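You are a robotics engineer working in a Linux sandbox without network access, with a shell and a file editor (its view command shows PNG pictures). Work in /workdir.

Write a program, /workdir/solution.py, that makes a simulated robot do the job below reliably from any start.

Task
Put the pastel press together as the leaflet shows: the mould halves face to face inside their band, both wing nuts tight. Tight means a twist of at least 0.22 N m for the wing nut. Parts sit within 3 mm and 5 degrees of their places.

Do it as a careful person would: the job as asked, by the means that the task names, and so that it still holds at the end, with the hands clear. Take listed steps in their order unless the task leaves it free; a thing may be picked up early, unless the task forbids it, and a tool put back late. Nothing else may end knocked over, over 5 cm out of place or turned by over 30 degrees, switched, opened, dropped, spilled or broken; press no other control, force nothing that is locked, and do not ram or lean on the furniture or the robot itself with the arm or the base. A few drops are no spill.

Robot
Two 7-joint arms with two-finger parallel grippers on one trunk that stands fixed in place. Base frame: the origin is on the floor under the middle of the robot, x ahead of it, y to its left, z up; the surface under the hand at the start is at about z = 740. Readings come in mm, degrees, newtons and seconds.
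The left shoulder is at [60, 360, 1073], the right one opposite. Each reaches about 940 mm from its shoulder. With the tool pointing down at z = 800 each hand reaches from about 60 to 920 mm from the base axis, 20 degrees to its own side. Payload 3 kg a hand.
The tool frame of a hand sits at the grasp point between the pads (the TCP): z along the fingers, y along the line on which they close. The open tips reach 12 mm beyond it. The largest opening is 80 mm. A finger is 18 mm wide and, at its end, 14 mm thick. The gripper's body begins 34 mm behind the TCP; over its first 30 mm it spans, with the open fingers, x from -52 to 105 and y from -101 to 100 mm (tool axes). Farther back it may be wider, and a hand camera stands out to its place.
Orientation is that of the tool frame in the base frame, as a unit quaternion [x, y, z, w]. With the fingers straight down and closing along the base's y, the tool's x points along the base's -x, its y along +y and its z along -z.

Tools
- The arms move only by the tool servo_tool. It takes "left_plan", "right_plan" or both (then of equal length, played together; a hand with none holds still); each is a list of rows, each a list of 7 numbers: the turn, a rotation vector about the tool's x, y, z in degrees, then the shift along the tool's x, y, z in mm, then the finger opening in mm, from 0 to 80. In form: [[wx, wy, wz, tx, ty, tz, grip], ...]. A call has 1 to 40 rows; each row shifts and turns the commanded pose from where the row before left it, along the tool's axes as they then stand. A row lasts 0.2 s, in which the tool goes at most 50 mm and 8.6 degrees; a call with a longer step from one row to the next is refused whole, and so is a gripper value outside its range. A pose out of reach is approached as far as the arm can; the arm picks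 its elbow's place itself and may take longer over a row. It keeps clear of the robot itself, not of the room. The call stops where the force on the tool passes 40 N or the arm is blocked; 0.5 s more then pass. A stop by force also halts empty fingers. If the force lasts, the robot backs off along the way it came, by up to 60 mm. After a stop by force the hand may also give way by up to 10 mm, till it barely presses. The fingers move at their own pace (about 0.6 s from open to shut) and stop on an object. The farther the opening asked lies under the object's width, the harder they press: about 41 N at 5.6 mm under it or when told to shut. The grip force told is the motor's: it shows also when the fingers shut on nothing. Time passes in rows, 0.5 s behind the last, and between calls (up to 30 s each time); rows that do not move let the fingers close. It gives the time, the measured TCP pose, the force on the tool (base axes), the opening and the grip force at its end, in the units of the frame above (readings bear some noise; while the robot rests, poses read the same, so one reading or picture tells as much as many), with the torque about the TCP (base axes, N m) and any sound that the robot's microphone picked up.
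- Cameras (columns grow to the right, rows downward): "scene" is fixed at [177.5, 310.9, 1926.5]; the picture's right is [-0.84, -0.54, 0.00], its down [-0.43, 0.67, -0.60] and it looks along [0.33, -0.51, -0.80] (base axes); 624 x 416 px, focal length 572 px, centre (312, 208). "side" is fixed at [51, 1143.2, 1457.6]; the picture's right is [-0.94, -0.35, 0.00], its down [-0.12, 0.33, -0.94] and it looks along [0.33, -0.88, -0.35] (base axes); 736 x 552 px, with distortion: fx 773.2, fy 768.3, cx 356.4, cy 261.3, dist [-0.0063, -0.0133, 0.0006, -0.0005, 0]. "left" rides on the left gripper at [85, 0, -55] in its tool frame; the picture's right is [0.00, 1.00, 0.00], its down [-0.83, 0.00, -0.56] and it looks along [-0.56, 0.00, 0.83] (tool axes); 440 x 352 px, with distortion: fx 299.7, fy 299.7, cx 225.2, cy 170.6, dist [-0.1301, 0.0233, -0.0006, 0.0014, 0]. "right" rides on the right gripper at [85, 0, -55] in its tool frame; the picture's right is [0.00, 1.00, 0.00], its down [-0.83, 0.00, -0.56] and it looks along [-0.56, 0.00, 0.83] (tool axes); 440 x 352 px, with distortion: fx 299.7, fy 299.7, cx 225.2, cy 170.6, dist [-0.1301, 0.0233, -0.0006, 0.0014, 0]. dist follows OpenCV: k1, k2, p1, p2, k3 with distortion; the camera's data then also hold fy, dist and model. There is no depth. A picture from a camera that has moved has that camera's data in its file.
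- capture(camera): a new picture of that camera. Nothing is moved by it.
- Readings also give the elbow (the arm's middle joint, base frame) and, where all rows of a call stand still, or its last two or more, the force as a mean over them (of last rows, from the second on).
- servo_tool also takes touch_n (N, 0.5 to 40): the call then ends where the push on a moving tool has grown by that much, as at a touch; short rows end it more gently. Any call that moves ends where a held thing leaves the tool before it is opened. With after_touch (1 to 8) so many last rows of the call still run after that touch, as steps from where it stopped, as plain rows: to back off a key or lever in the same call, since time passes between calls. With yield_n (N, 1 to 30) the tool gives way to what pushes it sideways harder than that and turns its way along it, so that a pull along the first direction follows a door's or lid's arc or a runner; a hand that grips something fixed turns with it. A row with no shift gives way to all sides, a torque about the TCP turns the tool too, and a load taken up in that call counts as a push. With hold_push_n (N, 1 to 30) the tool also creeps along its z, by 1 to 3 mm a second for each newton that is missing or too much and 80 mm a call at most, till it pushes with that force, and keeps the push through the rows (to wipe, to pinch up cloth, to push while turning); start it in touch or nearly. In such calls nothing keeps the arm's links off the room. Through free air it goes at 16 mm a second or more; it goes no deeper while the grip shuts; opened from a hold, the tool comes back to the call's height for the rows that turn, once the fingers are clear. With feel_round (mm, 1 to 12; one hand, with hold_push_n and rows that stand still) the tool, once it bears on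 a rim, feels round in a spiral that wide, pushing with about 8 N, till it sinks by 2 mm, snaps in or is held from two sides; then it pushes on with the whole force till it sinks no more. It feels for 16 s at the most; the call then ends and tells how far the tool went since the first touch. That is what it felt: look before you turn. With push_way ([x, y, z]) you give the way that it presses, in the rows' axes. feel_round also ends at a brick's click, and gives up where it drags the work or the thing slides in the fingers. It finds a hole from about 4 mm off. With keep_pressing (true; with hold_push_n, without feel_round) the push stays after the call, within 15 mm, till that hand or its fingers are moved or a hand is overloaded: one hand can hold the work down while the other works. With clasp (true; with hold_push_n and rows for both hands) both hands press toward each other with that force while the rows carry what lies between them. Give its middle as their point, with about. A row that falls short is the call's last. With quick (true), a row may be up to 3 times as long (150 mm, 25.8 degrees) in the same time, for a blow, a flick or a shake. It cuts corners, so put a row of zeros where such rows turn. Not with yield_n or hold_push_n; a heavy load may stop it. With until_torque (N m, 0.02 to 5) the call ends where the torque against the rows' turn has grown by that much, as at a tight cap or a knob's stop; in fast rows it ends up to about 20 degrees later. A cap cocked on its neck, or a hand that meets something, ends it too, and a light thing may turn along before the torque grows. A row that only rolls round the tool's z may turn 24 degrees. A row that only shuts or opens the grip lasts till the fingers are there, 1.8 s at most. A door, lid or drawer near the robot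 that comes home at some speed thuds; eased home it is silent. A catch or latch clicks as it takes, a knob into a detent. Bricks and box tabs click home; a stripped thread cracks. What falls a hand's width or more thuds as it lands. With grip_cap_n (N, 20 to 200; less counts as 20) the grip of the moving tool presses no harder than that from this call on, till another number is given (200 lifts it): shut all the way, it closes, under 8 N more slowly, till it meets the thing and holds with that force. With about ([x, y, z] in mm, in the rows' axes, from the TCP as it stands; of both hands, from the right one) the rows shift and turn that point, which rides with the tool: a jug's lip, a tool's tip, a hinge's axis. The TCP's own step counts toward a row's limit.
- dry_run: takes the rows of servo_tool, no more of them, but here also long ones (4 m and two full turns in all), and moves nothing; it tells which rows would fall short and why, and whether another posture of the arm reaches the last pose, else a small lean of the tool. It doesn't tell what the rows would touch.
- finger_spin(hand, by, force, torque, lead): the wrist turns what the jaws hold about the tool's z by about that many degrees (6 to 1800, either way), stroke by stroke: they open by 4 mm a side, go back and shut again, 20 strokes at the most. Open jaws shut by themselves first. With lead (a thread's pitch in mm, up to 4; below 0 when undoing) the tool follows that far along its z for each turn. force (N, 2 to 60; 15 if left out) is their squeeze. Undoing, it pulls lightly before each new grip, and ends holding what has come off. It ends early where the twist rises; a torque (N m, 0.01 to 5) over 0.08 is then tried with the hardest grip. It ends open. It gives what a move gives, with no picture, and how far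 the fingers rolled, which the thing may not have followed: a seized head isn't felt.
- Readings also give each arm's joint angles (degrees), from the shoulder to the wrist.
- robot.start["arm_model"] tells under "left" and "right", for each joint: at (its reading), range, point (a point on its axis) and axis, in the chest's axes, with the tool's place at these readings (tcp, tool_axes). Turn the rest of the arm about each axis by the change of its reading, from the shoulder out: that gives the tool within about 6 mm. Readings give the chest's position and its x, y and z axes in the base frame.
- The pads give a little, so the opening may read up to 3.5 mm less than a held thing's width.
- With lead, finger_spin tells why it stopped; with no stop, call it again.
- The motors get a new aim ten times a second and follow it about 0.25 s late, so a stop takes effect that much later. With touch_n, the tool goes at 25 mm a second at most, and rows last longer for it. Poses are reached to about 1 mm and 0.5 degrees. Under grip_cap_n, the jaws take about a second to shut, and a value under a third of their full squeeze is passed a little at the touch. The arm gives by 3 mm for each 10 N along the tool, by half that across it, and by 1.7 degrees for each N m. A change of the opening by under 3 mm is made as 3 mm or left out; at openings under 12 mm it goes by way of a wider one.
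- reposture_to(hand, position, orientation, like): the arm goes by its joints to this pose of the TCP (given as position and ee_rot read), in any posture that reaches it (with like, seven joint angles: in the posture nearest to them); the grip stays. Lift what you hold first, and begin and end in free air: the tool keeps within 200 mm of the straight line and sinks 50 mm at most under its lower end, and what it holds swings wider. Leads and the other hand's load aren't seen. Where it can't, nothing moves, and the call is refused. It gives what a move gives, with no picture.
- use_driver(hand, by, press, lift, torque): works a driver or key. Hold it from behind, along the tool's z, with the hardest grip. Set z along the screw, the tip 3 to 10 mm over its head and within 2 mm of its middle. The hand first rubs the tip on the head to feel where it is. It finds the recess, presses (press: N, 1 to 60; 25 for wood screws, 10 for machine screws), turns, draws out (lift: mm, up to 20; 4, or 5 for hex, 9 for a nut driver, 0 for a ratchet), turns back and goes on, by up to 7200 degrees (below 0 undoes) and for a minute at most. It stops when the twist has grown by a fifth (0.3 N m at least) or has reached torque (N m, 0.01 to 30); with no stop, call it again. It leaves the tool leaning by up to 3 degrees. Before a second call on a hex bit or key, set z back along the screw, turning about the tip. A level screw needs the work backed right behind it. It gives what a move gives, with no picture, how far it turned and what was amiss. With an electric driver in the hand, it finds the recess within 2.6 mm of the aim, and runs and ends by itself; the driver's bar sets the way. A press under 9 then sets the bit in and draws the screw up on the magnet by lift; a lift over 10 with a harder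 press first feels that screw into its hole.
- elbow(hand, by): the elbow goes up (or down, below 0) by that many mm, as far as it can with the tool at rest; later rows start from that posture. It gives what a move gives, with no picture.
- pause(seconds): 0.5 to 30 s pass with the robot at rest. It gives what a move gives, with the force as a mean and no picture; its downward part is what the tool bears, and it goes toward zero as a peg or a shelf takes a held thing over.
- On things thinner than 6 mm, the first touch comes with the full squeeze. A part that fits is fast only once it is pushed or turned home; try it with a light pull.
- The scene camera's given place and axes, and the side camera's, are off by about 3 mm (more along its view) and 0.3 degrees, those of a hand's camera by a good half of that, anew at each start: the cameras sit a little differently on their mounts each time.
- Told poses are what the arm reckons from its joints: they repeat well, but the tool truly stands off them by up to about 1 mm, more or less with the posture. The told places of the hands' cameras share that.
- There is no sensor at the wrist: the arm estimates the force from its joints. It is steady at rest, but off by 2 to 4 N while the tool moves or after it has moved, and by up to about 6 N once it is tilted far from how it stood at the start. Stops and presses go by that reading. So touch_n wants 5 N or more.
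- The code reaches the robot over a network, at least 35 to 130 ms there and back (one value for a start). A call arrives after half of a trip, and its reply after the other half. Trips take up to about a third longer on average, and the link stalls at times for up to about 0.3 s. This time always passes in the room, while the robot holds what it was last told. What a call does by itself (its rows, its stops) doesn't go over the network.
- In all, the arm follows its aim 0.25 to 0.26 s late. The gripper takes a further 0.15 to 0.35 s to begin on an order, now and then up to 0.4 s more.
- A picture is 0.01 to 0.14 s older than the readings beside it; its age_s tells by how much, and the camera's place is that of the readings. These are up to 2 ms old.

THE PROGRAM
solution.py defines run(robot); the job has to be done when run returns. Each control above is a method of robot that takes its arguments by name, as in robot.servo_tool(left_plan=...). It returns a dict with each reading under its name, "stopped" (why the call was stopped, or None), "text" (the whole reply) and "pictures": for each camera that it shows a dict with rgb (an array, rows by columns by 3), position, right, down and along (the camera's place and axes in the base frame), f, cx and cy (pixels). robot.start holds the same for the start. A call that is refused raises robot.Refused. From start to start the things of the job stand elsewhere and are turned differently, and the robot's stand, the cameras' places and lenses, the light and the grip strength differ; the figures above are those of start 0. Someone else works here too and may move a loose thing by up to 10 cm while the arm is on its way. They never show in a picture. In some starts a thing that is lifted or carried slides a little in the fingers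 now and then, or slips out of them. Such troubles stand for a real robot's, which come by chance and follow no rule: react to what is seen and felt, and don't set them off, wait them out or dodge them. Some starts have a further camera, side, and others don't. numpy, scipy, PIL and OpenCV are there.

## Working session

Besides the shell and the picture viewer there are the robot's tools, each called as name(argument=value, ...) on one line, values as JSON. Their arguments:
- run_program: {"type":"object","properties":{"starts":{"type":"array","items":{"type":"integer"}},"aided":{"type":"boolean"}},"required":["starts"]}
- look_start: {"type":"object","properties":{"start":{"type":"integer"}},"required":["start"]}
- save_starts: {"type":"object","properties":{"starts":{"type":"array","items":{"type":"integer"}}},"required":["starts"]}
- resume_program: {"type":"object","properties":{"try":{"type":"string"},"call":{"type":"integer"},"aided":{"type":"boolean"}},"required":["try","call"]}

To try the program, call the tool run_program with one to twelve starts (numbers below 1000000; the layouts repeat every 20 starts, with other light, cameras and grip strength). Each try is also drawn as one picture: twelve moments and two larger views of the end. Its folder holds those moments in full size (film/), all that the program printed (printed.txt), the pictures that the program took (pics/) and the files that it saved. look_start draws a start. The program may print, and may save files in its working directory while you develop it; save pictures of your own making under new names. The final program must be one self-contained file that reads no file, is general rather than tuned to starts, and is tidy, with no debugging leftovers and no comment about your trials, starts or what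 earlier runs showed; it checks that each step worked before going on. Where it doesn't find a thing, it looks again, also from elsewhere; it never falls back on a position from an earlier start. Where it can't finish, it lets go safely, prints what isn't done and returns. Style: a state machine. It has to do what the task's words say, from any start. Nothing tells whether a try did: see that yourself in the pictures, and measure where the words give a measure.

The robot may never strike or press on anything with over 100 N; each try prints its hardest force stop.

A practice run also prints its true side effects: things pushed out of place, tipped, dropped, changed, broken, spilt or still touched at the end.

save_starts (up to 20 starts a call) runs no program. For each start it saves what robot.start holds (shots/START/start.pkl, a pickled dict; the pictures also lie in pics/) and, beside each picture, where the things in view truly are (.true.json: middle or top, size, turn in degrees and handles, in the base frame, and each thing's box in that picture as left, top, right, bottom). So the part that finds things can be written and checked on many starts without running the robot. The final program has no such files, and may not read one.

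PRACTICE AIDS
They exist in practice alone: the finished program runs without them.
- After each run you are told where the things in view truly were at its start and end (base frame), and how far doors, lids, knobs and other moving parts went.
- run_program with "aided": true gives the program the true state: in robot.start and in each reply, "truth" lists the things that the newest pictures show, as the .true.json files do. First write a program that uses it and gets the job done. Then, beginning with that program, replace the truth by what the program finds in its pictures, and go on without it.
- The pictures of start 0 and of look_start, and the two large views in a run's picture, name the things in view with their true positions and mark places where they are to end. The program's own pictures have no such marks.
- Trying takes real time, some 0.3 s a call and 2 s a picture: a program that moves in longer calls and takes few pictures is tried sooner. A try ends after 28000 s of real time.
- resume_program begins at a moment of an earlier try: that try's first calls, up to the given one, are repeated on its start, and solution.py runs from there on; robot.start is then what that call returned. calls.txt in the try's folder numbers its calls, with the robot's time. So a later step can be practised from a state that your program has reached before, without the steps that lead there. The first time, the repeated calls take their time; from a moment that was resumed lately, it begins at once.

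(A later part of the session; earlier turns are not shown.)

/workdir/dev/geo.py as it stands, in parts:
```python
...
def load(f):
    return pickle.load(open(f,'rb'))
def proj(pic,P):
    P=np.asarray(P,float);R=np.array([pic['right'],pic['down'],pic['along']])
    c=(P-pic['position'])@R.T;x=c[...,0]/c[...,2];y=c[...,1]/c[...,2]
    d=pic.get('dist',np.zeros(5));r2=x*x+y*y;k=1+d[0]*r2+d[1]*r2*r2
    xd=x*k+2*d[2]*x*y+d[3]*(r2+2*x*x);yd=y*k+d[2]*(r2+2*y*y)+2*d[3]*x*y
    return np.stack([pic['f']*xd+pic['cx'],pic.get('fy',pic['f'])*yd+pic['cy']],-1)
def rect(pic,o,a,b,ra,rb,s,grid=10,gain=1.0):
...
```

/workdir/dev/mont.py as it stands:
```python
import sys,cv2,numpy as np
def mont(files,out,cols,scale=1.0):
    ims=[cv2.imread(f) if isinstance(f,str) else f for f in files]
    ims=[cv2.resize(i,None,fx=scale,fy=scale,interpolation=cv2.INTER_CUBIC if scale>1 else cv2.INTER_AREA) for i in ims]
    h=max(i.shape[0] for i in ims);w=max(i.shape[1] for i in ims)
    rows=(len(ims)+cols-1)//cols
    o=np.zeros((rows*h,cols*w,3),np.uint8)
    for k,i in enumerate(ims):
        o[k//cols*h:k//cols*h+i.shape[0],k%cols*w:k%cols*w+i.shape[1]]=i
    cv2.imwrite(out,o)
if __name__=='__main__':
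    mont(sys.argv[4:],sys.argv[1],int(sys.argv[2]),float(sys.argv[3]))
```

View /workdir/tmp/m1.png

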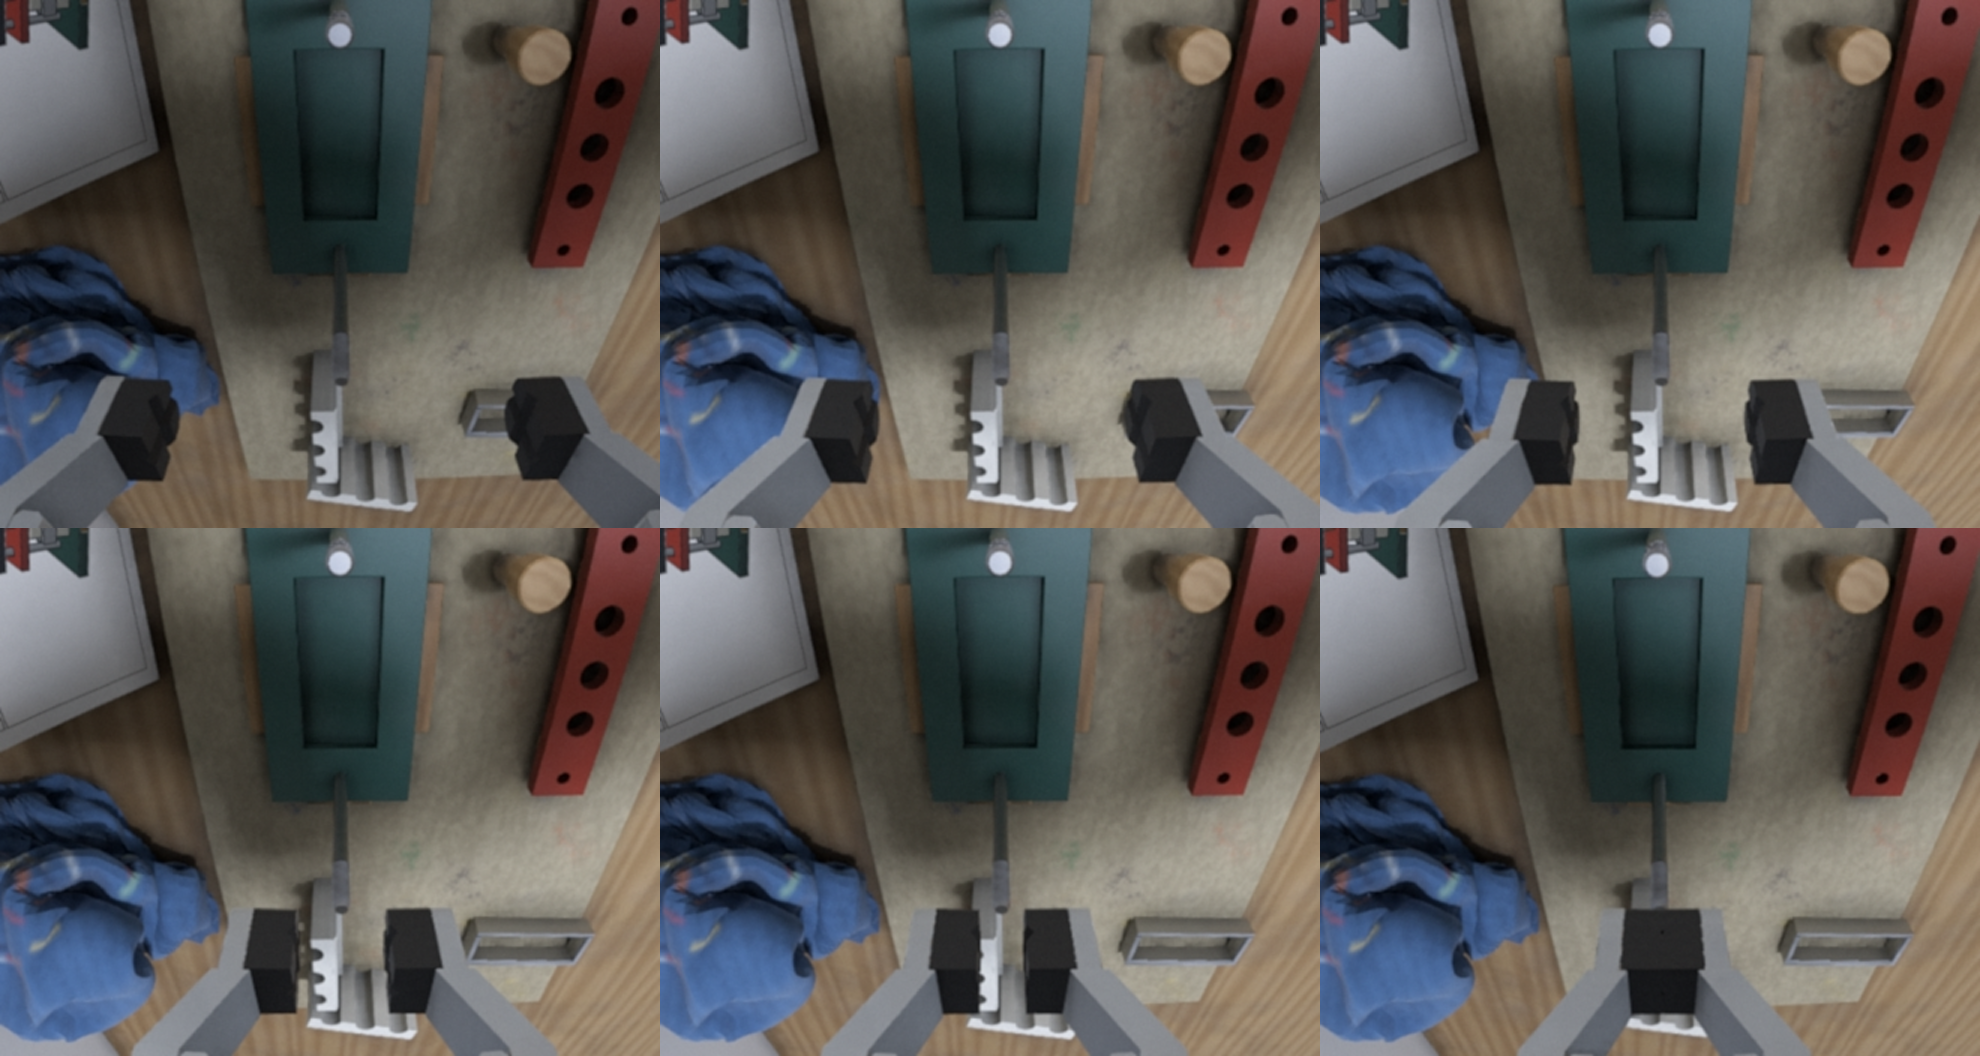

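```bash
cd /workdir; python3 -c "
import sys;sys.path.insert(0,'dev')
from geo import *;from mont import mont
d='runs/004_start0/'
def L(n): return load(d+n+'.pkl')[0]
X,Y,Z=np.eye(3)
a=rect(L('nut_a'),[575,-453,761.5],X,Y,(-28,28),(-20,20),16,grid=2,gain=1.3)
c,s=np.cos(np.radians(-16)),np.sin(np.radians(-16));u=np.array([c,s,0]);v=np.array([-s,c,0])
b=rect(L('half_d'),np.array([715,11,751])+v*7,u,-Z,(-56,56),(-70,10),8,grid=5,gain=1.5)
e=rect(L('half_a'),[743,-75,811],Y,X,(-56,56),(-20,20),8,grid=5,gain=1.)
f=rect(L('plung_b'),[617,-661,751],[.342,.94,0],-Z,(-30,30),(-65,10),8,grid=5,gain=1.8)
mont([a,b,e,f],'tmp/m1.png',2)
"
```

```text
(no output)
```

View /workdir/tmp/m1.png

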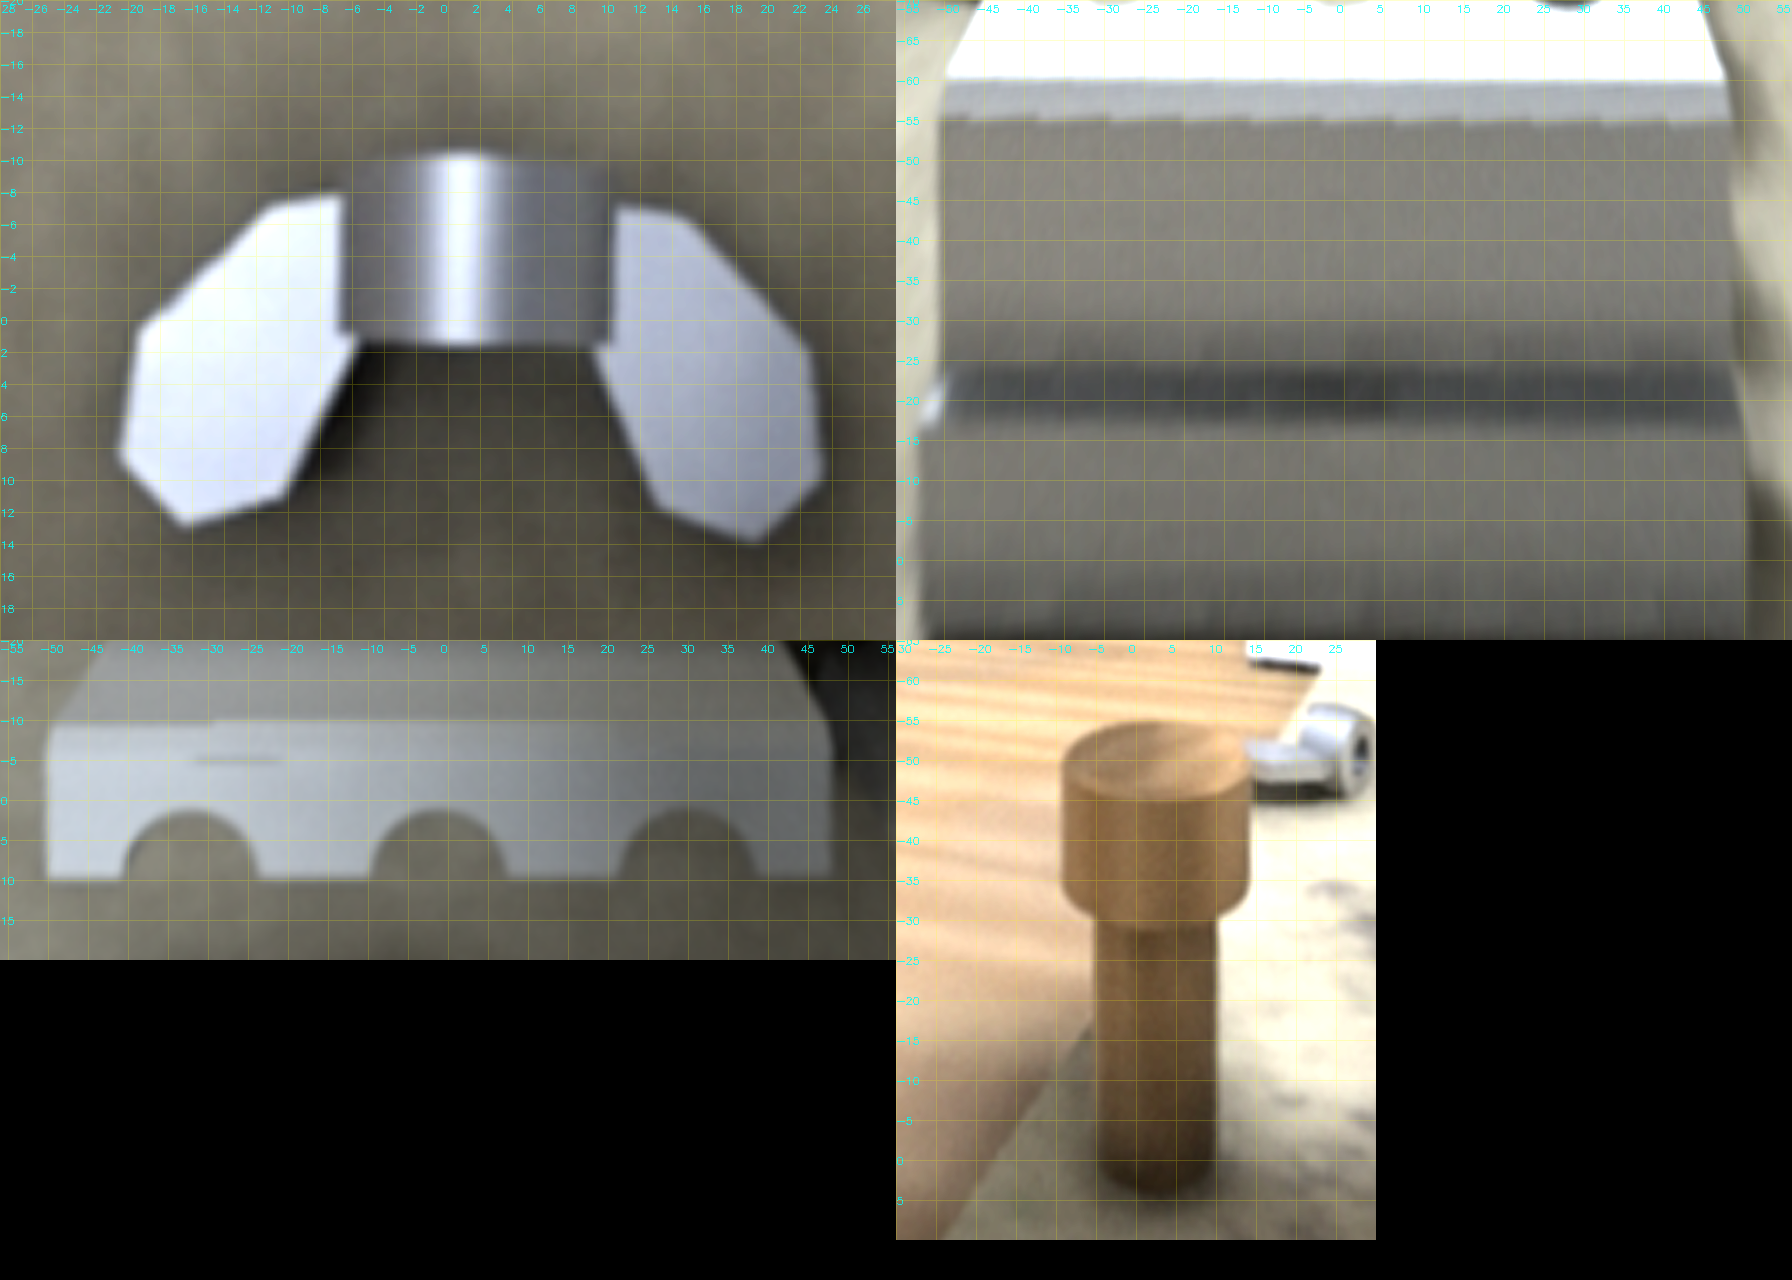

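```bash
cd /workdir; mkdir -p src; cat > src/a_head.py <<'E'
"""Assemble the pastel press: mould halves, band, guide, three plungers, bar and two wing nuts.

Parts are found by fitting their edge models to the hand cameras' pictures. Grips and paths are
checked against arm reach and against everything known on the bench. A state machine takes the
leaflet's steps in order, and looks at the result of each before it goes on.
Lengths are in mm, angles in degrees, forces in newtons.
"""
import itertools

import cv2
import numpy as np
from scipy.spatial.transform import Rotation

E
cat > src/b_geom.py <<'E'

# ---------------------------------------------------------------------------------- poses

X, Y, Z = np.eye(3)


def turn(axis, degrees):
    return Rotation.from_rotvec(np.radians(degrees) * np.asarray(axis, float)).as_matrix()


def pose(p=(0, 0, 0), R=np.eye(3)):
    T = np.eye(4)
    T[:3, :3], T[:3, 3] = R, p
    return T


def inv(T):
    return pose(-T[:3, :3].T @ T[:3, 3], T[:3, :3].T)


def apply(T, points):
    return np.asarray(points, float) @ T[:3, :3].T + T[:3, 3]


def shifted(T, by):
    return pose(T[:3, 3] + by, T[:3, :3])


def unit(v):
    return v / np.maximum(np.linalg.norm(v, axis=-1, keepdims=True), 1e-9)


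def rotvec(R):
    return Rotation.from_matrix(R).as_rotvec(degrees=True)


def angle(a, b):
    return np.degrees(np.arccos(np.clip(unit(a) @ unit(b), -1, 1)))


def heading(v):
    return np.degrees(np.arctan2(v[1], v[0]))


def wrap(degrees, period=360):
    return (degrees + period / 2) % period - period / 2


def swing(a, b):
    """The least rotation that takes direction a to direction b."""
    return turn(unit(np.cross(a, b)), angle(a, b))


def apart(A, B):
    """Distance and angle between two poses."""
    return np.linalg.norm(A[:3, 3] - B[:3, 3]), np.linalg.norm(rotvec(A[:3, :3].T @ B[:3, :3]))


# ---------------------------------------------------------------------------------- shapes

def prism(outline, lo, hi, axis=2):
    """Planes (normal, offset) of a convex outline drawn out along an axis."""
    across = [k for k in range(3) if k != axis]
    outline = np.array(outline, float)
    side = unit(np.roll(outline, -1, 0) - outline)[:, ::-1] * [1, -1]
    side *= np.sign(np.sum(side * (outline - outline.mean(0)), 1))[:, None]
    planes = np.zeros((len(outline) + 2, 4))
    planes[:-2, across], planes[:-2, 3] = side, np.sum(side * outline, 1)
    planes[-2:, axis], planes[-2:, 3] = (-1, 1), (-lo, hi)
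    return planes


def oblong(x0, x1, y0, y1):
    return [(x0, y0), (x1, y0), (x1, y1), (x0, y1)]


def arc(x, y, r, start=0, end=360, pieces=24):
    a = np.radians(np.linspace(start, end, pieces + 1))
    return np.stack([x + r * np.cos(a), y + r * np.sin(a)], 1)


def box(x0, x1, y0, y1, z0, z1):
    return prism(oblong(x0, x1, y0, y1), z0, z1)


def rod(x, y, r, z0, z1):
    return prism(arc(x, y, r, pieces=16)[:-1], z0, z1)


def at(outline, level, axis=2, closed=True):
    """A flat outline as a line in space."""
    line = np.insert(np.array(outline, float), axis, level, axis=1)
    return np.vstack([line, line[:1]]) if closed else line


def cage(outline, lo, hi, axis=2):
    """All edges of a prism."""
    a, b = at(outline, lo, axis), at(outline, hi, axis)
    return [a, b] + [np.array(pair) for pair in zip(a[:-1], b[:-1])]


def rims(x, y, r, *levels):
    return [at(arc(x, y, r), z, closed=False) for z in levels]


def sample(lines, pitch):
    """Evenly spread points on the lines, and the lines' directions there."""
    points, tangents = [np.zeros((0, 3))], [np.zeros((0, 3))]
    for line in lines:
        line = np.array(line, float)
        step = np.diff(line, axis=0)
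        ends = np.concatenate([[0], np.cumsum(np.linalg.norm(step, axis=1))])
        n = max(1, round(ends[-1] / pitch))
        s = (np.arange(n) + 0.5) * ends[-1] / n
        k = np.searchsorted(ends, s) - 1
        points.append(line[k] + unit(step[k]) * (s - ends[k])[:, None])
        tangents.append(unit(step[k]))
    return np.vstack(points), np.vstack(tangents)


def stacked(blocks):
    most = max(len(b) for b in blocks)
    return np.array([np.resize(b, (most, 4)) for b in blocks])


class Shape:
    """Convex solids less convex cuts, with the edges and round sides that a picture shows."""

    def __init__(self, solids, cuts=(), lines=(), rounds=(), pitch=3.0):
        self.solids = stacked(solids)
        self.cuts = stacked(cuts) if len(cuts) else None
        self.points, self.tangents = sample(lines, pitch)
        rings = [(x, y, z, r) for x, y, r, z0, z1 in rounds
                 for z in np.arange(z0 + pitch / 2, z1, pitch)]
        self.rings = np.array(rings, float).reshape(-1, 4)
        walls = [self.rings[:, :3] + self.rings[:, 3:] * v for v in (X, Y, -X, -Y)]
        self.cloud = np.vstack([self.points] + walls)
        self.middle = (self.cloud.min(0) + self.cloud.max(0)) / 2 if len(self.cloud) else np.zeros(3)
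        self.radius = np.linalg.norm(self.cloud - self.middle, axis=1).max(initial=0)

    def distance(self, points):
        """A lower bound of the points' distance from the shape, below zero inside it."""
        def nearest(blocks):
            return (np.tensordot(points, blocks[..., :3], (1, 2)) - blocks[..., 3]).max(2).min(1)
        d = nearest(self.solids)
        return d if self.cuts is None else np.maximum(d, -nearest(self.cuts))

    def hides(self, points, eye):
        """Which of the points the shape hides from the eye."""
        way = eye - points
        length = np.linalg.norm(way, axis=1)
        way = way / length[:, None]

        def span(blocks, grow):
            room = blocks[..., 3] + grow - np.tensordot(points, blocks[..., :3], (1, 2))
            rate = np.tensordot(way, blocks[..., :3], (1, 2))
            t = room / np.where(np.abs(rate) < 1e-9, 1e-9, rate)
            return (np.where(rate <= -1e-9, t, 0).max(2).clip(0),
                    np.where(rate > -1e-9, t, length[:, None, None]).min(2))
        enter, leave = span(self.solids, -0.15)
        hit = leave > enter
        if self.cuts is not None:
            a, b = span(self.cuts, 0.25)
            hit &= ~((a[:, None] <= enter[..., None]) & (b[:, None] >= leave[..., None])).any(2)
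        return hit.any(1)

    def outline(self, eye):
        """The edge points that an eye sees, and the edges' directions, in the shape's own axes."""
        centre, r = self.rings[:, :3], self.rings[:, 3:]
        toward = (eye - centre) * [1, 1, 0]
        cos = r / np.maximum(np.linalg.norm(toward, axis=1, keepdims=True), 1e-6)
        outside = cos[:, 0] < 0.7
        toward, sin = unit(toward), np.sqrt(1 - np.minimum(cos, 1) ** 2)
        sides = [(centre + r * (cos * toward + s * sin * np.cross(Z, toward)))[outside] for s in (1, -1)]
        points = np.vstack([self.points] + sides)
        tangents = np.vstack([self.tangents, np.tile(Z, (2 * outside.sum(), 1))])
        seen = ~self.hides(points, eye)
        return points[seen], tangents[seen]

E
cat > dev/models.py <<'E'
def half_shape(L=49,t=18.5,T=22,ledge=24,H=60,cy=3,cz=3,r=8.5,pitch=31):
    profile=[(0,0),(T,0),(T,ledge),(t,ledge),(t,H-cz),(t-cy,H),(0,H)]
    bores=(-pitch,0,pitch)
    face=np.vstack([[(-L,0)]]+[arc(x,0,r,180,0,12) for x in bores]+[[(L,0)]])
    lines=[at(profile,x,0,False) for x in (-L,L)]+[[(-L,y,z),(L,y,z)] for y,z in profile[1:-1]]
    lines+=[at(face,z,closed=False) for z in (0,H)]
    lines+=[[(x,0,0),(x,0,H)] for x in [-L,L]+[b+s*r for b in bores for s in (-1,1)]]
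    return Shape([box(-L,L,0,T,0,ledge),prism([(0,0),(t,0),(t,H-cz),(t-cy,H),(0,H)],-L,L,0)],[rod(x,0,r,-1,H+1) for x in bores],lines)
def band_shape(L=54.5,W=23.5,l=50.5,w=19.5,H=18):
    return Shape([box(-L,L,-W,W,0,H)],[box(-l,l,-w,w,-1,H+1)],cage(oblong(-L,L,-W,W),0,H)+cage(oblong(-l,l,-w,w),0,H))
def guide_shape(L=84,W=18,H=10,s=70,rs=4.5,p=31,r=8.5):
    holes=[(-s,rs),(s,rs),(-p,r),(0,r),(p,r)]
    return Shape([box(-L,L,-W,W,0,H)],[rod(x,0,q,-1,H+1) for x,q in holes],cage(oblong(-L,L,-W,W),0,H)+[c for x,q in holes for c in rims(x,0,q,0,H)])
def bar_shape(L=84,W=13,H=14,s=70,rs=4.5):
    holes=[(-s,rs),(s,rs)]
    return Shape([box(-L,L,-W,W,0,H)],[rod(x,0,q,-1,H+1) for x,q in holes],cage(oblong(-L,L,-W,W),0,H)+[c for x,q in holes for c in rims(x,0,q,0,H)])
def plunger_shape(R=12,r=8,h=35,H=51):
    return Shape([rod(0,0,r,0,h+1),rod(0,0,R,h,H)],[],rims(0,0,R,h,H)+rims(0,0,r,0),[(0,0,r,0,h),(0,0,R,h,H)],2.0)
def nut_shape(R=9,r=4,h=12,t=1.8,x0=8.7,z0=2.5,x1=13,z1=3.3,x2=20.8,z2=11.3,x3=22,z3=19,x4=17.7,z4=23.3,x5=11.8,z5=21.3,x6=7.3):
    wing=np.array([(x0,z0),(x1,z1),(x2,z2),(x3,z3),(x4,z4),(x5,z5),(x6,h)])
    wings=[wing,wing*[-1,1]]
    return Shape([rod(0,0,R,0,h)]+[prism(w,-t,t,1) for w in wings],[rod(0,0,r,-1,h+1)],rims(0,0,R,0,h)+rims(0,0,r,0,h)+[at(w,y,1,False) for w in wings for y in (-t,t)],[(0,0,R,0,h)],1.5)
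def bed_shape(L=90,W=45,H=14,l=50,w=23,d=6,s=70,r=4,top=122):
    return Shape([box(-L,L,-W,W,0,H),rod(-s,0,r,H,top),rod(s,0,r,H,top)],[box(-l,l,-w,w,H-d,H+1)],cage(oblong(-L,L,-W,W),0,H)[1:]+[at(oblong(-l,l,-w,w),z) for z in (H,H-d)]+rims(-s,0,r,top)+rims(s,0,r,top),[(-s,0,r,H,top),(s,0,r,H,top)])
E
cat > src/d_view.py <<'E'

# ---------------------------------------------------------------------------------- seeing

class View:
    """A picture with its camera; frame is the camera's pose (right, down, along)."""

    def __init__(self, picture, frame=None, blockers=()):
        axes = np.array([picture[k] for k in ("right", "down", "along")], float).T
        told = pose(picture["position"], Rotation.from_matrix(axes).as_matrix())
        self.frame = told if frame is None else frame
        self.blockers = list(blockers)
        self.focal = np.array([picture["f"], picture.get("fy", picture["f"])])
        self.centre = np.array([picture["cx"], picture["cy"]])
        self.dist = np.array(picture.get("dist", np.zeros(5)), float)
        self.rgb = cv2.GaussianBlur(picture["rgb"].astype(np.float32), (0, 0), 0.6)
        self.size = np.array(self.rgb.shape[1::-1])
        grey = self.rgb.mean(2)
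        smooth = cv2.GaussianBlur(self.rgb, (0, 0), 0.8)
        mixed = np.dstack([grey, 1.6 * (smooth[..., 0] - smooth[..., 2]),
                           1.6 * (smooth[..., 0] - smooth[..., 1])])
        level = cv2.GaussianBlur(grey, (0, 0), 6)[..., None] + 25
        self.gx, self.gy = (cv2.Scharr(mixed, -1, *d) / (32 * level) for d in ((1, 0), (0, 1)))

    @property
    def eye(self):
        return self.frame[:3, 3]

    def project(self, points):
        c = (points - self.eye) @ self.frame[:3, :3]
        depth = np.maximum(c[..., 2], 1.0)
        x, y = (c[..., 0] / depth).clip(-1.6, 1.6), (c[..., 1] / depth).clip(-1.6, 1.6)
        k1, k2, p1, p2 = self.dist[:4]
        r2 = x * x + y * y
        k = 1 + r2 * (k1 + k2 * r2)
        return np.stack([x * k + 2 * p1 * x * y + p2 * (r2 + 2 * x * x),
                         y * k + 2 * p2 * x * y + p1 * (r2 + 2 * y * y)], -1) * self.focal + self.centre

    def inside(self, pixels, border=3):
        return ((pixels >= border) & (pixels < self.size - 1 - border)).all(-1)

    def read(self, image, pixels):
        """The image's values at pixels given as rows x columns x 2."""
        return cv2.remap(image, pixels.astype(np.float32), None, cv2.INTER_LINEAR,
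                         borderMode=cv2.BORDER_REPLICATE)

    def edges(self, shape, T, others=()):
        """The shape's edge points that should show in this picture, and their directions."""
        points, tangents = shape.outline(apply(inv(T), self.eye))
        world = apply(T, points)
        seen = self.inside(self.project(world))
        for other, place in [*others, *self.blockers]:
            if seen.any():
                back = inv(place)
                seen[seen] = ~other.hides(apply(back, world[seen]), apply(back, self.eye))
        return points[seen], tangents[seen]

    def normals(self, world, tangents):
        """Where edge points fall in the picture, and the directions across their edges."""
        pixels = self.project(world)
        along = unit(self.project(world + 0.3 * tangents) - pixels)
        return pixels, along[..., ::-1] * [1, -1]

    def strength(self, pixels, normal, offsets):
        """How sharp an edge runs the expected way, at offsets across each expected edge."""
        spots = pixels[:, None] + offsets[None, :, None] * normal[:, None]
        nx, ny = normal[:, 0, None, None], normal[:, 1, None, None]
        side = normal[:, None, ::-1] * [1, -1]
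        gx, gy = (sum(self.read(g, spots + s * side) for s in (-1, 0, 1)) / 3 for g in (self.gx, self.gy))
        across = np.sum((gx * nx + gy * ny) ** 2, 2)
        return np.sqrt(across) * (across / (np.sum(gx * gx + gy * gy, 2) + 1e-9)) ** 2


FAINT_EDGE = 0.018


def match_edges(view, pixels, normal, reach):
    """For each expected edge point: the offset in pixels to the edge seen, and its weight."""
    offsets = np.arange(-np.ceil(2 * reach + 1), np.ceil(2 * reach + 1) + 0.1, 0.5)
    s = view.strength(pixels, normal, offsets)
    left, mid, right = s[:, :-2], s[:, 1:-1], s[:, 2:]
    peak = (mid > left) & (mid >= right)
    where = offsets[1:-1] + 0.25 * (right - left) / np.maximum(2 * mid - left - right, 1e-9) * peak
    sure = mid ** 2 / (mid ** 2 + FAINT_EDGE ** 2)
    merit = peak * sure * mid ** 0.3 * np.exp(-0.5 * (where / reach) ** 2)
    rows, best = np.arange(len(s)), merit.argmax(1)
    offset = where[rows, best]
    return offset, (peak * sure)[rows, best] / (1 + (offset / reach) ** 2) ** 2


def fit(shape, T, views, others=(), reaches=(4, 3, 2, 1.5, 1, 1), prior=None, stiff=None):
    """Move a pose till the shape's edges lie on those in the pictures.

    prior is a pose to stay near, with stiff the weights for its shift and turn in the base axes.
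    """
    for k, reach in enumerate(reaches):
        if k % 2 == 0:
            seen = [view.edges(shape, T, others) for view in views]
        pivot = apply(T, shape.middle)
        H = np.diag([0.05] * 3 + [0.05 * (shape.radius / 57) ** 2] * 3)
        g = np.zeros(6)
        for view, (points, tangents) in zip(views, seen):
            if len(points) < 6:
                continue
            world = apply(T, points)
            pixels, normal = view.normals(world, tangents @ T[:3, :3].T)
            offset, weight = match_edges(view, pixels, normal, reach)
            slide = np.stack([np.sum((view.project(world + 0.1 * a) - pixels) * normal, 1) * 10
                              for a in (X, Y, Z)], 1)
            J = np.hstack([slide, np.radians(np.cross(world - pivot, slide))])
            H += J.T @ (J * weight[:, None])
            g += J.T @ (weight * offset)
        if prior is not None:
            miss = np.concatenate([apply(prior, shape.middle) - pivot, rotvec(prior[:3, :3] @ T[:3, :3].T)])
            H += np.diag(stiff)
            g += np.array(stiff) * miss
        step = np.linalg.solve(H, g)
        T = pose(pivot + step[:3], turn(step[3:], 1)) @ pose(-pivot) @ T
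    return T


def support(shape, T, view, others=()):
    """The share of the shape's visible edge points that the picture bears out, and their count."""
    points, tangents = view.edges(shape, T, others)
    if len(points) < 6:
        return 0.0, 0
    pixels, normal = view.normals(apply(T, points), tangents @ T[:3, :3].T)
    return match_edges(view, pixels, normal, 1.5)[1].mean(), len(points)

E
cat > dev/dbg.py <<'E'
import sys,pickle,glob,json,time
sys.path.insert(0,'/workdir/dev')
from mont import mont
def load(f): return pickle.load(open(f,'rb'))
def use(*names):
    g=sys._getframe(1).f_globals
    for n in names:
        f=glob.glob(f'/workdir/src/{n}_*.py')[0] if len(n)==1 else n
        exec(compile(open(f).read(),f,'exec'),g)
def draw(view,items,scale=2,others=(),crop=None,gain=1.0):
    import cv2,numpy as np
    im=cv2.resize(np.clip(view.rgb[...,::-1]*gain,0,255).astype(np.uint8),None,fx=scale,fy=scale,interpolation=cv2.INTER_CUBIC)
    cols=[(0,255,0),(0,0,255),(255,255,0),(255,0,255),(0,255,255),(255,128,0)];allp=[]
    for k,(sh,T) in enumerate(items):
        p,_=view.edges(sh,T,others)
        q=(view.project(p@T[:3,:3].T+T[:3,3])+.5)*scale-.5;allp.append(q)
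        for u in q: cv2.circle(im,(int(round(u[0]*8)),int(round(u[1]*8))),8,cols[k%6],-1,cv2.LINE_AA,3)
    if crop:
        q=np.vstack(allp);c=q.mean(0) if len(q) else np.array(im.shape[1::-1])/2
        x=int(np.clip(c[0]-crop[0]/2,0,max(0,im.shape[1]-crop[0])));y=int(np.clip(c[1]-crop[1]/2,0,max(0,im.shape[0]-crop[1])))
        im=im[y:y+crop[1],x:x+crop[0]]
    return im
E
cat > dev/dims.py <<'E'
from dbg import *
use('a','b','d','/workdir/dev/models.py')
import inspect
np.set_printoptions(precision=2,suppress=True,linewidth=200)
d='/workdir/runs/004_start0/'
def V(n): return View(load(d+n+'.pkl')[0])
def dims(maker,free,obs,name,iters=6,reach0=(6,6,4,4,3,2,1.5,1,1),fixed={},scale=3,crop=(640,480)):
    par={k:v.default for k,v in inspect.signature(maker).parameters.items()};par.update(fixed)
    views=[V(n) if isinstance(n,str) else n for n,_ in obs];Ts=[T for _,T in obs]
    for it in range(iters):
        sh=maker(**par);Ts=[fit(sh,T,[v],reaches=reach0 if it==0 else (1.5,1,1)) for v,T in zip(views,Ts)]
        n=len(free);H=np.zeros((n+6*len(views),)*2);g=np.zeros(len(H))
        for i,(v,T) in enumerate(zip(views,Ts)):
            eye=apply(inv(T),v.eye);p,t=v.edges(sh,T);w=apply(T,p);px,nr=v.normals(w,t@T[:3,:3].T);off,wt=match_edges(v,px,nr,2 if it<3 else 1)
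            J=np.zeros((len(p),len(H)))
            sl=np.stack([np.sum((v.project(w+.1*a)-px)*nr,1)*10 for a in (X,Y,Z)],1)
            J[:,n+6*i:n+6*i+6]=np.hstack([sl,np.radians(np.cross(w-w.mean(0),sl))])
            for j,k in enumerate(free):
                p2,_=maker(**{**par,k:par[k]+.01}).outline(eye)
                D=np.linalg.norm(p[:,None]-p2[None],axis=2);m=D.argmin(1);dp=(p2[m]-p)*(D.min(1)<.05)[:,None]/.01
                J[:,j]=np.sum(sl*(dp@T[:3,:3].T),1)
            H+=J.T@(J*wt[:,None]);g+=J.T@(wt*off)
        s=np.linalg.solve(H+np.eye(len(H))*.5,g)
        for j,k in enumerate(free):par[k]+=s[j]
    print(name,{k:round(float(par[k]),2) for k in free})
    sh=maker(**par)
    for (n,T0),v,T in zip(obs,views,Ts):print('  ',n if isinstance(n,str) else '',T[:3,3],rotvec(T[:3,:3]@T0[:3,:3].T),'%.2f %d'%support(sh,T,v))
    return [draw(v,[(sh,T)],scale,crop=crop) for v,T in zip(views,Ts)]
if __name__=='__main__':
    A=pose([743,-75,751],turn(Z,90))@pose([0,-11,0]);B=pose([715,11,751],turn(Z,-16))@pose([0,-11,0])
    ims=[]
    ims+=dims(half_shape,['t','T','ledge','cy','cz','r','pitch','H'],[('half_a',A),('half_c',A),('half_e',A),('half_d',B),('half_f',B),('half_c',B),('half_e',B)],'half')[2:5]
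    T=pose([564,-45,751],turn(Z,175));ims+=dims(band_shape,['W','l','w','H'],[('band_a',T),('band_b',T),('band_c',T)],'band')[1:2]
    T=pose([588,-300,759],turn(Z,90));ims+=dims(guide_shape,['W','H','s','rs','p','r'],[('guide_a',T),('guide_b',T),('bed_c',T)],'guide')[1:2]
    T=pose([683,-555,751],turn(Z,90));ims+=dims(bar_shape,['W','H','s','rs'],[('bar_a',T),('plung_a',T)],'bar')[:1]
    ims+=dims(plunger_shape,['R','r','h'],[('plung_a',pose([615,-560,751])),('plung_b',pose([617,-661,751])),('guide_b',pose([643,-353,751]))],'plunger')[:1]
    T=pose([575,-453,760],turn(Z,1)@turn(X,-90))@pose([0,0,-11.5]);ims+=dims(nut_shape,'R r h t z0 x1 z1 x2 z2 z3 x4 z4 x5 z5 x6'.split(),[('nut_a',T),('nut_b',T),('nut_c',T)],'nut',scale=5)[1:2]
    T=pose([733,-300,751],turn(Z,90));ims+=dims(bed_shape,['W','H','l','w','d','s','r','top'],[('bed_a',T),('bed_b',T),('bed_c',T),('stud_a',T),('guide_b',T)],'bed',scale=2)[2:3]
    mont(ims,'/workdir/tmp/m1.png',3)
E
python3 dev/dims.py
```

```text
half {'t': 18.02, 'T': 22.07, 'ledge': 24.89, 'cy': 1.64, 'cz': 3.1, 'r': 8.48, 'pitch': 30.97, 'H': 58.81}
   half_a [752.67 -75.74 753.12] [ 0.43 -0.53  0.35] 0.76 272
   half_c [753.   -72.52 752.94] [ 0.24 -0.64  0.21] 0.70 275
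   half_e [752.8  -76.4  751.52] [-0.16 -0.16  0.07] 0.72 300
   half_d [711.28   1.68 751.86] [-0.25 -0.26  0.43] 0.89 267
   half_f [712.44  -1.62 752.14] [0.05 0.22 0.36] 0.76 286
   half_c [710.69   1.66 752.17] [ 0.05 -0.16  0.32] 0.77 283
   half_e [710.58  -0.68 752.01] [ 0.24 -0.16  0.34] 0.79 247
band {'W': 23.69, 'l': 50.28, 'w': 19.55, 'H': 18.28}
   band_a [562.47 -45.7  752.31] [ 2.49 -0.2   0.19] 0.77 314
   band_b [562.3  -43.62 750.83] [-0.12 -0.19  0.33] 0.82 312
   band_c [562.78 -45.53 751.36] [ 3.48 -0.52  0.25] 0.70 318
guide {'W': 18.12, 'H': 9.86, 's': 70.15, 'rs': 4.23, 'p': 31.04, 'r': 8.39}
   guide_a [ 589.12 -297.96  757.32] [0.09 0.3  0.36] 0.88 257
   guide_b [ 589.89 -297.77  757.9 ] [-0.04  0.43  0.37] 0.92 285
   bed_c [ 587.72 -297.88  756.79] [0.25 0.22 0.23] 0.86 309
bar {'W': 12.85, 'H': 12.76, 's': 70.35, 'rs': 4.54}
   bar_a [ 684.42 -553.11  749.61] [ 1.14 -1.16  0.31] 0.84 158
   plung_a [ 686.27 -552.44  750.11] [-0.16 -0.66  0.25] 0.84 212
plunger {'R': 12.03, 'r': 7.89, 'h': 35.64}
   plung_a [ 618.53 -557.96  749.12] [ 0.03 -1.35 -8.76] 0.76 115
   plung_b [ 622.6  -660.36  748.99] [-0.54 -1.68 -2.25] 0.83 118
   guide_b [ 649.04 -351.6   748.66] [-0.85 -2.34  3.24] 0.89 118
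nut {'R': 8.82, 'r': 4.23, 'h': 11.33, 't': 1.98, 'z0': 2.25, 'x1': 12.96, 'z1': 3.0, 'x2': 20.97, 'z2': 11.09, 'z3': 19.04, 'x4': 17.97, 'z4': 23.26, 'x5': 11.85, 'z5': 21.22, 'x6': 7.32}
   nut_a [ 576.94 -462.76  759.2 ] [0.46 0.85 0.59] 0.88 150
   nut_b [ 575.82 -463.03  759.86] [-0.39 -0.18  0.78] 0.87 158
   nut_c [ 577.14 -462.62  759.48] [-0.26 -0.14  0.69] 0.85 163
bed {'W': 45.06, 'H': 14.37, 'l': 49.88, 'w': 23.03, 'd': 5.84, 's': 70.37, 'r': 3.88, 'top': 120.87}
   bed_a [ 734.33 -297.39  748.91] [ 0.11 -0.05  0.44] 0.80 526
   bed_b [ 735.19 -297.84  749.14] [-0.15  0.17  0.23] 0.74 492
   bed_c [ 733.22 -297.11  748.93] [ 0.13 -0.12  0.33] 0.85 518
   stud_a [ 734.94 -297.85  749.21] [-0.18 -0.03  0.39] 0.75 332
   guide_b [ 736.16 -297.08  749.79] [-0.16 -0.19  0.32] 0.74 466
```

View /workdir/tmp/m1.png

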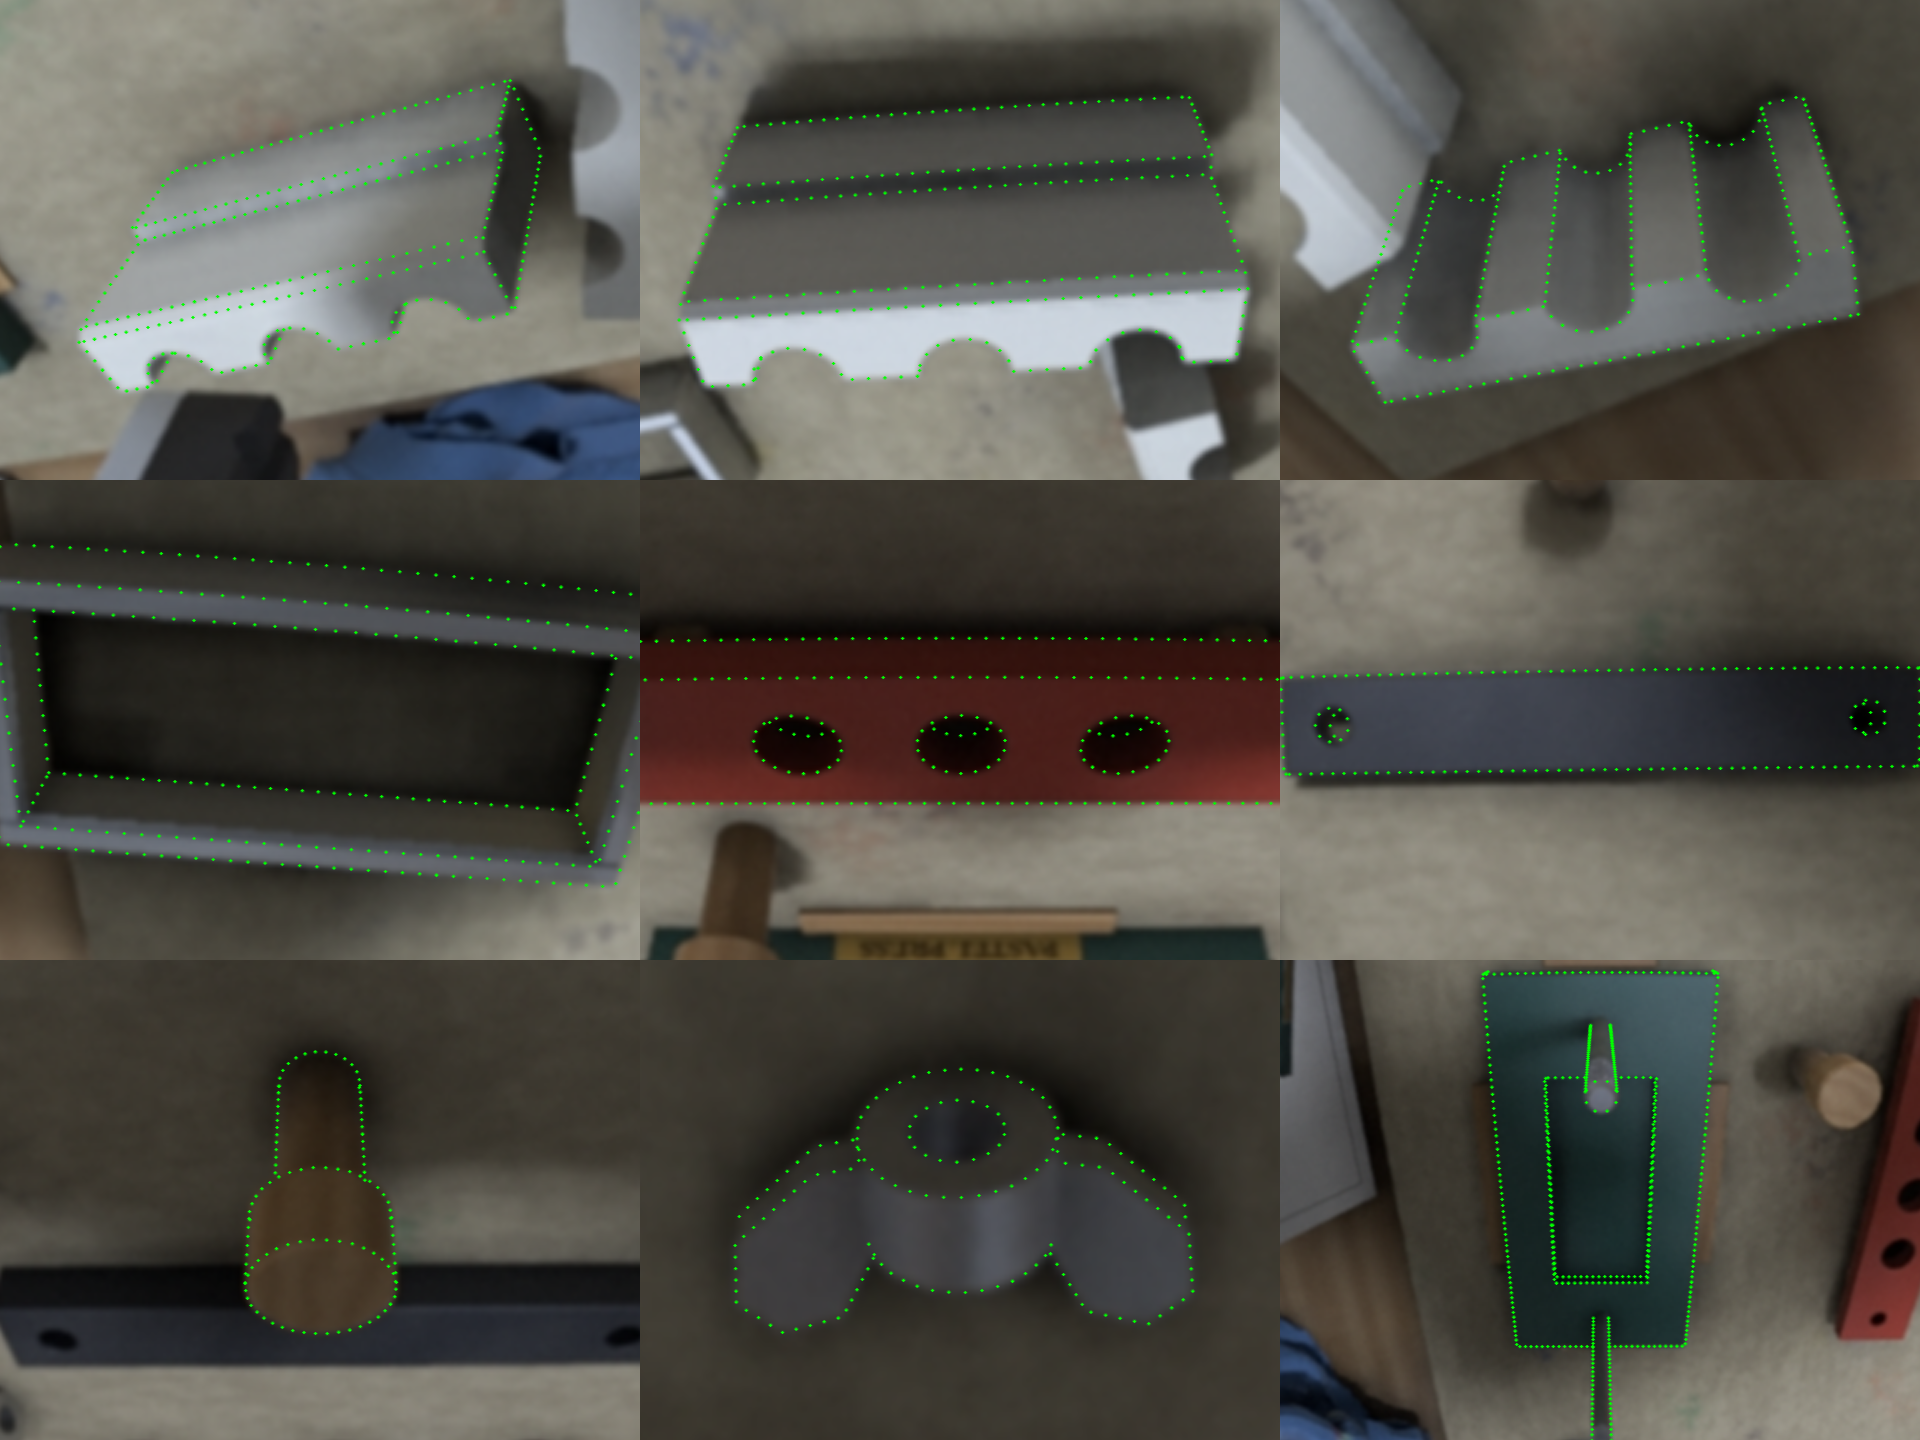

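```bash
cd /workdir; cat > dev/t1.py <<'E'
from dbg import *
use('a','b','d')
import geo
pic,(p,R,g)=load('/workdir/runs/006_start0/fing40.pkl')
a=geo.rect(pic,p+R[:,0]*9,R[:,1],R[:,2],(-55,55),(-35,18),10,grid=5,gain=2)
im=cv2.resize(np.clip(pic['rgb'][225:,:,::-1]*2.,0,255).astype(np.uint8),None,fx=4,fy=4,interpolation=cv2.INTER_CUBIC)
pic,(p,R,g)=load('/workdir/runs/004_start0/bed_a.pkl')[0],(0,0,0)
im2=cv2.resize(np.clip(pic['rgb'][225:,:,::-1]*1.3,0,255).astype(np.uint8),None,fx=4,fy=4,interpolation=cv2.INTER_CUBIC)
mont([a,im,im2],'/workdir/tmp/m1.png',1)
E
python3 dev/t1.py
```

```text
(no output)
```

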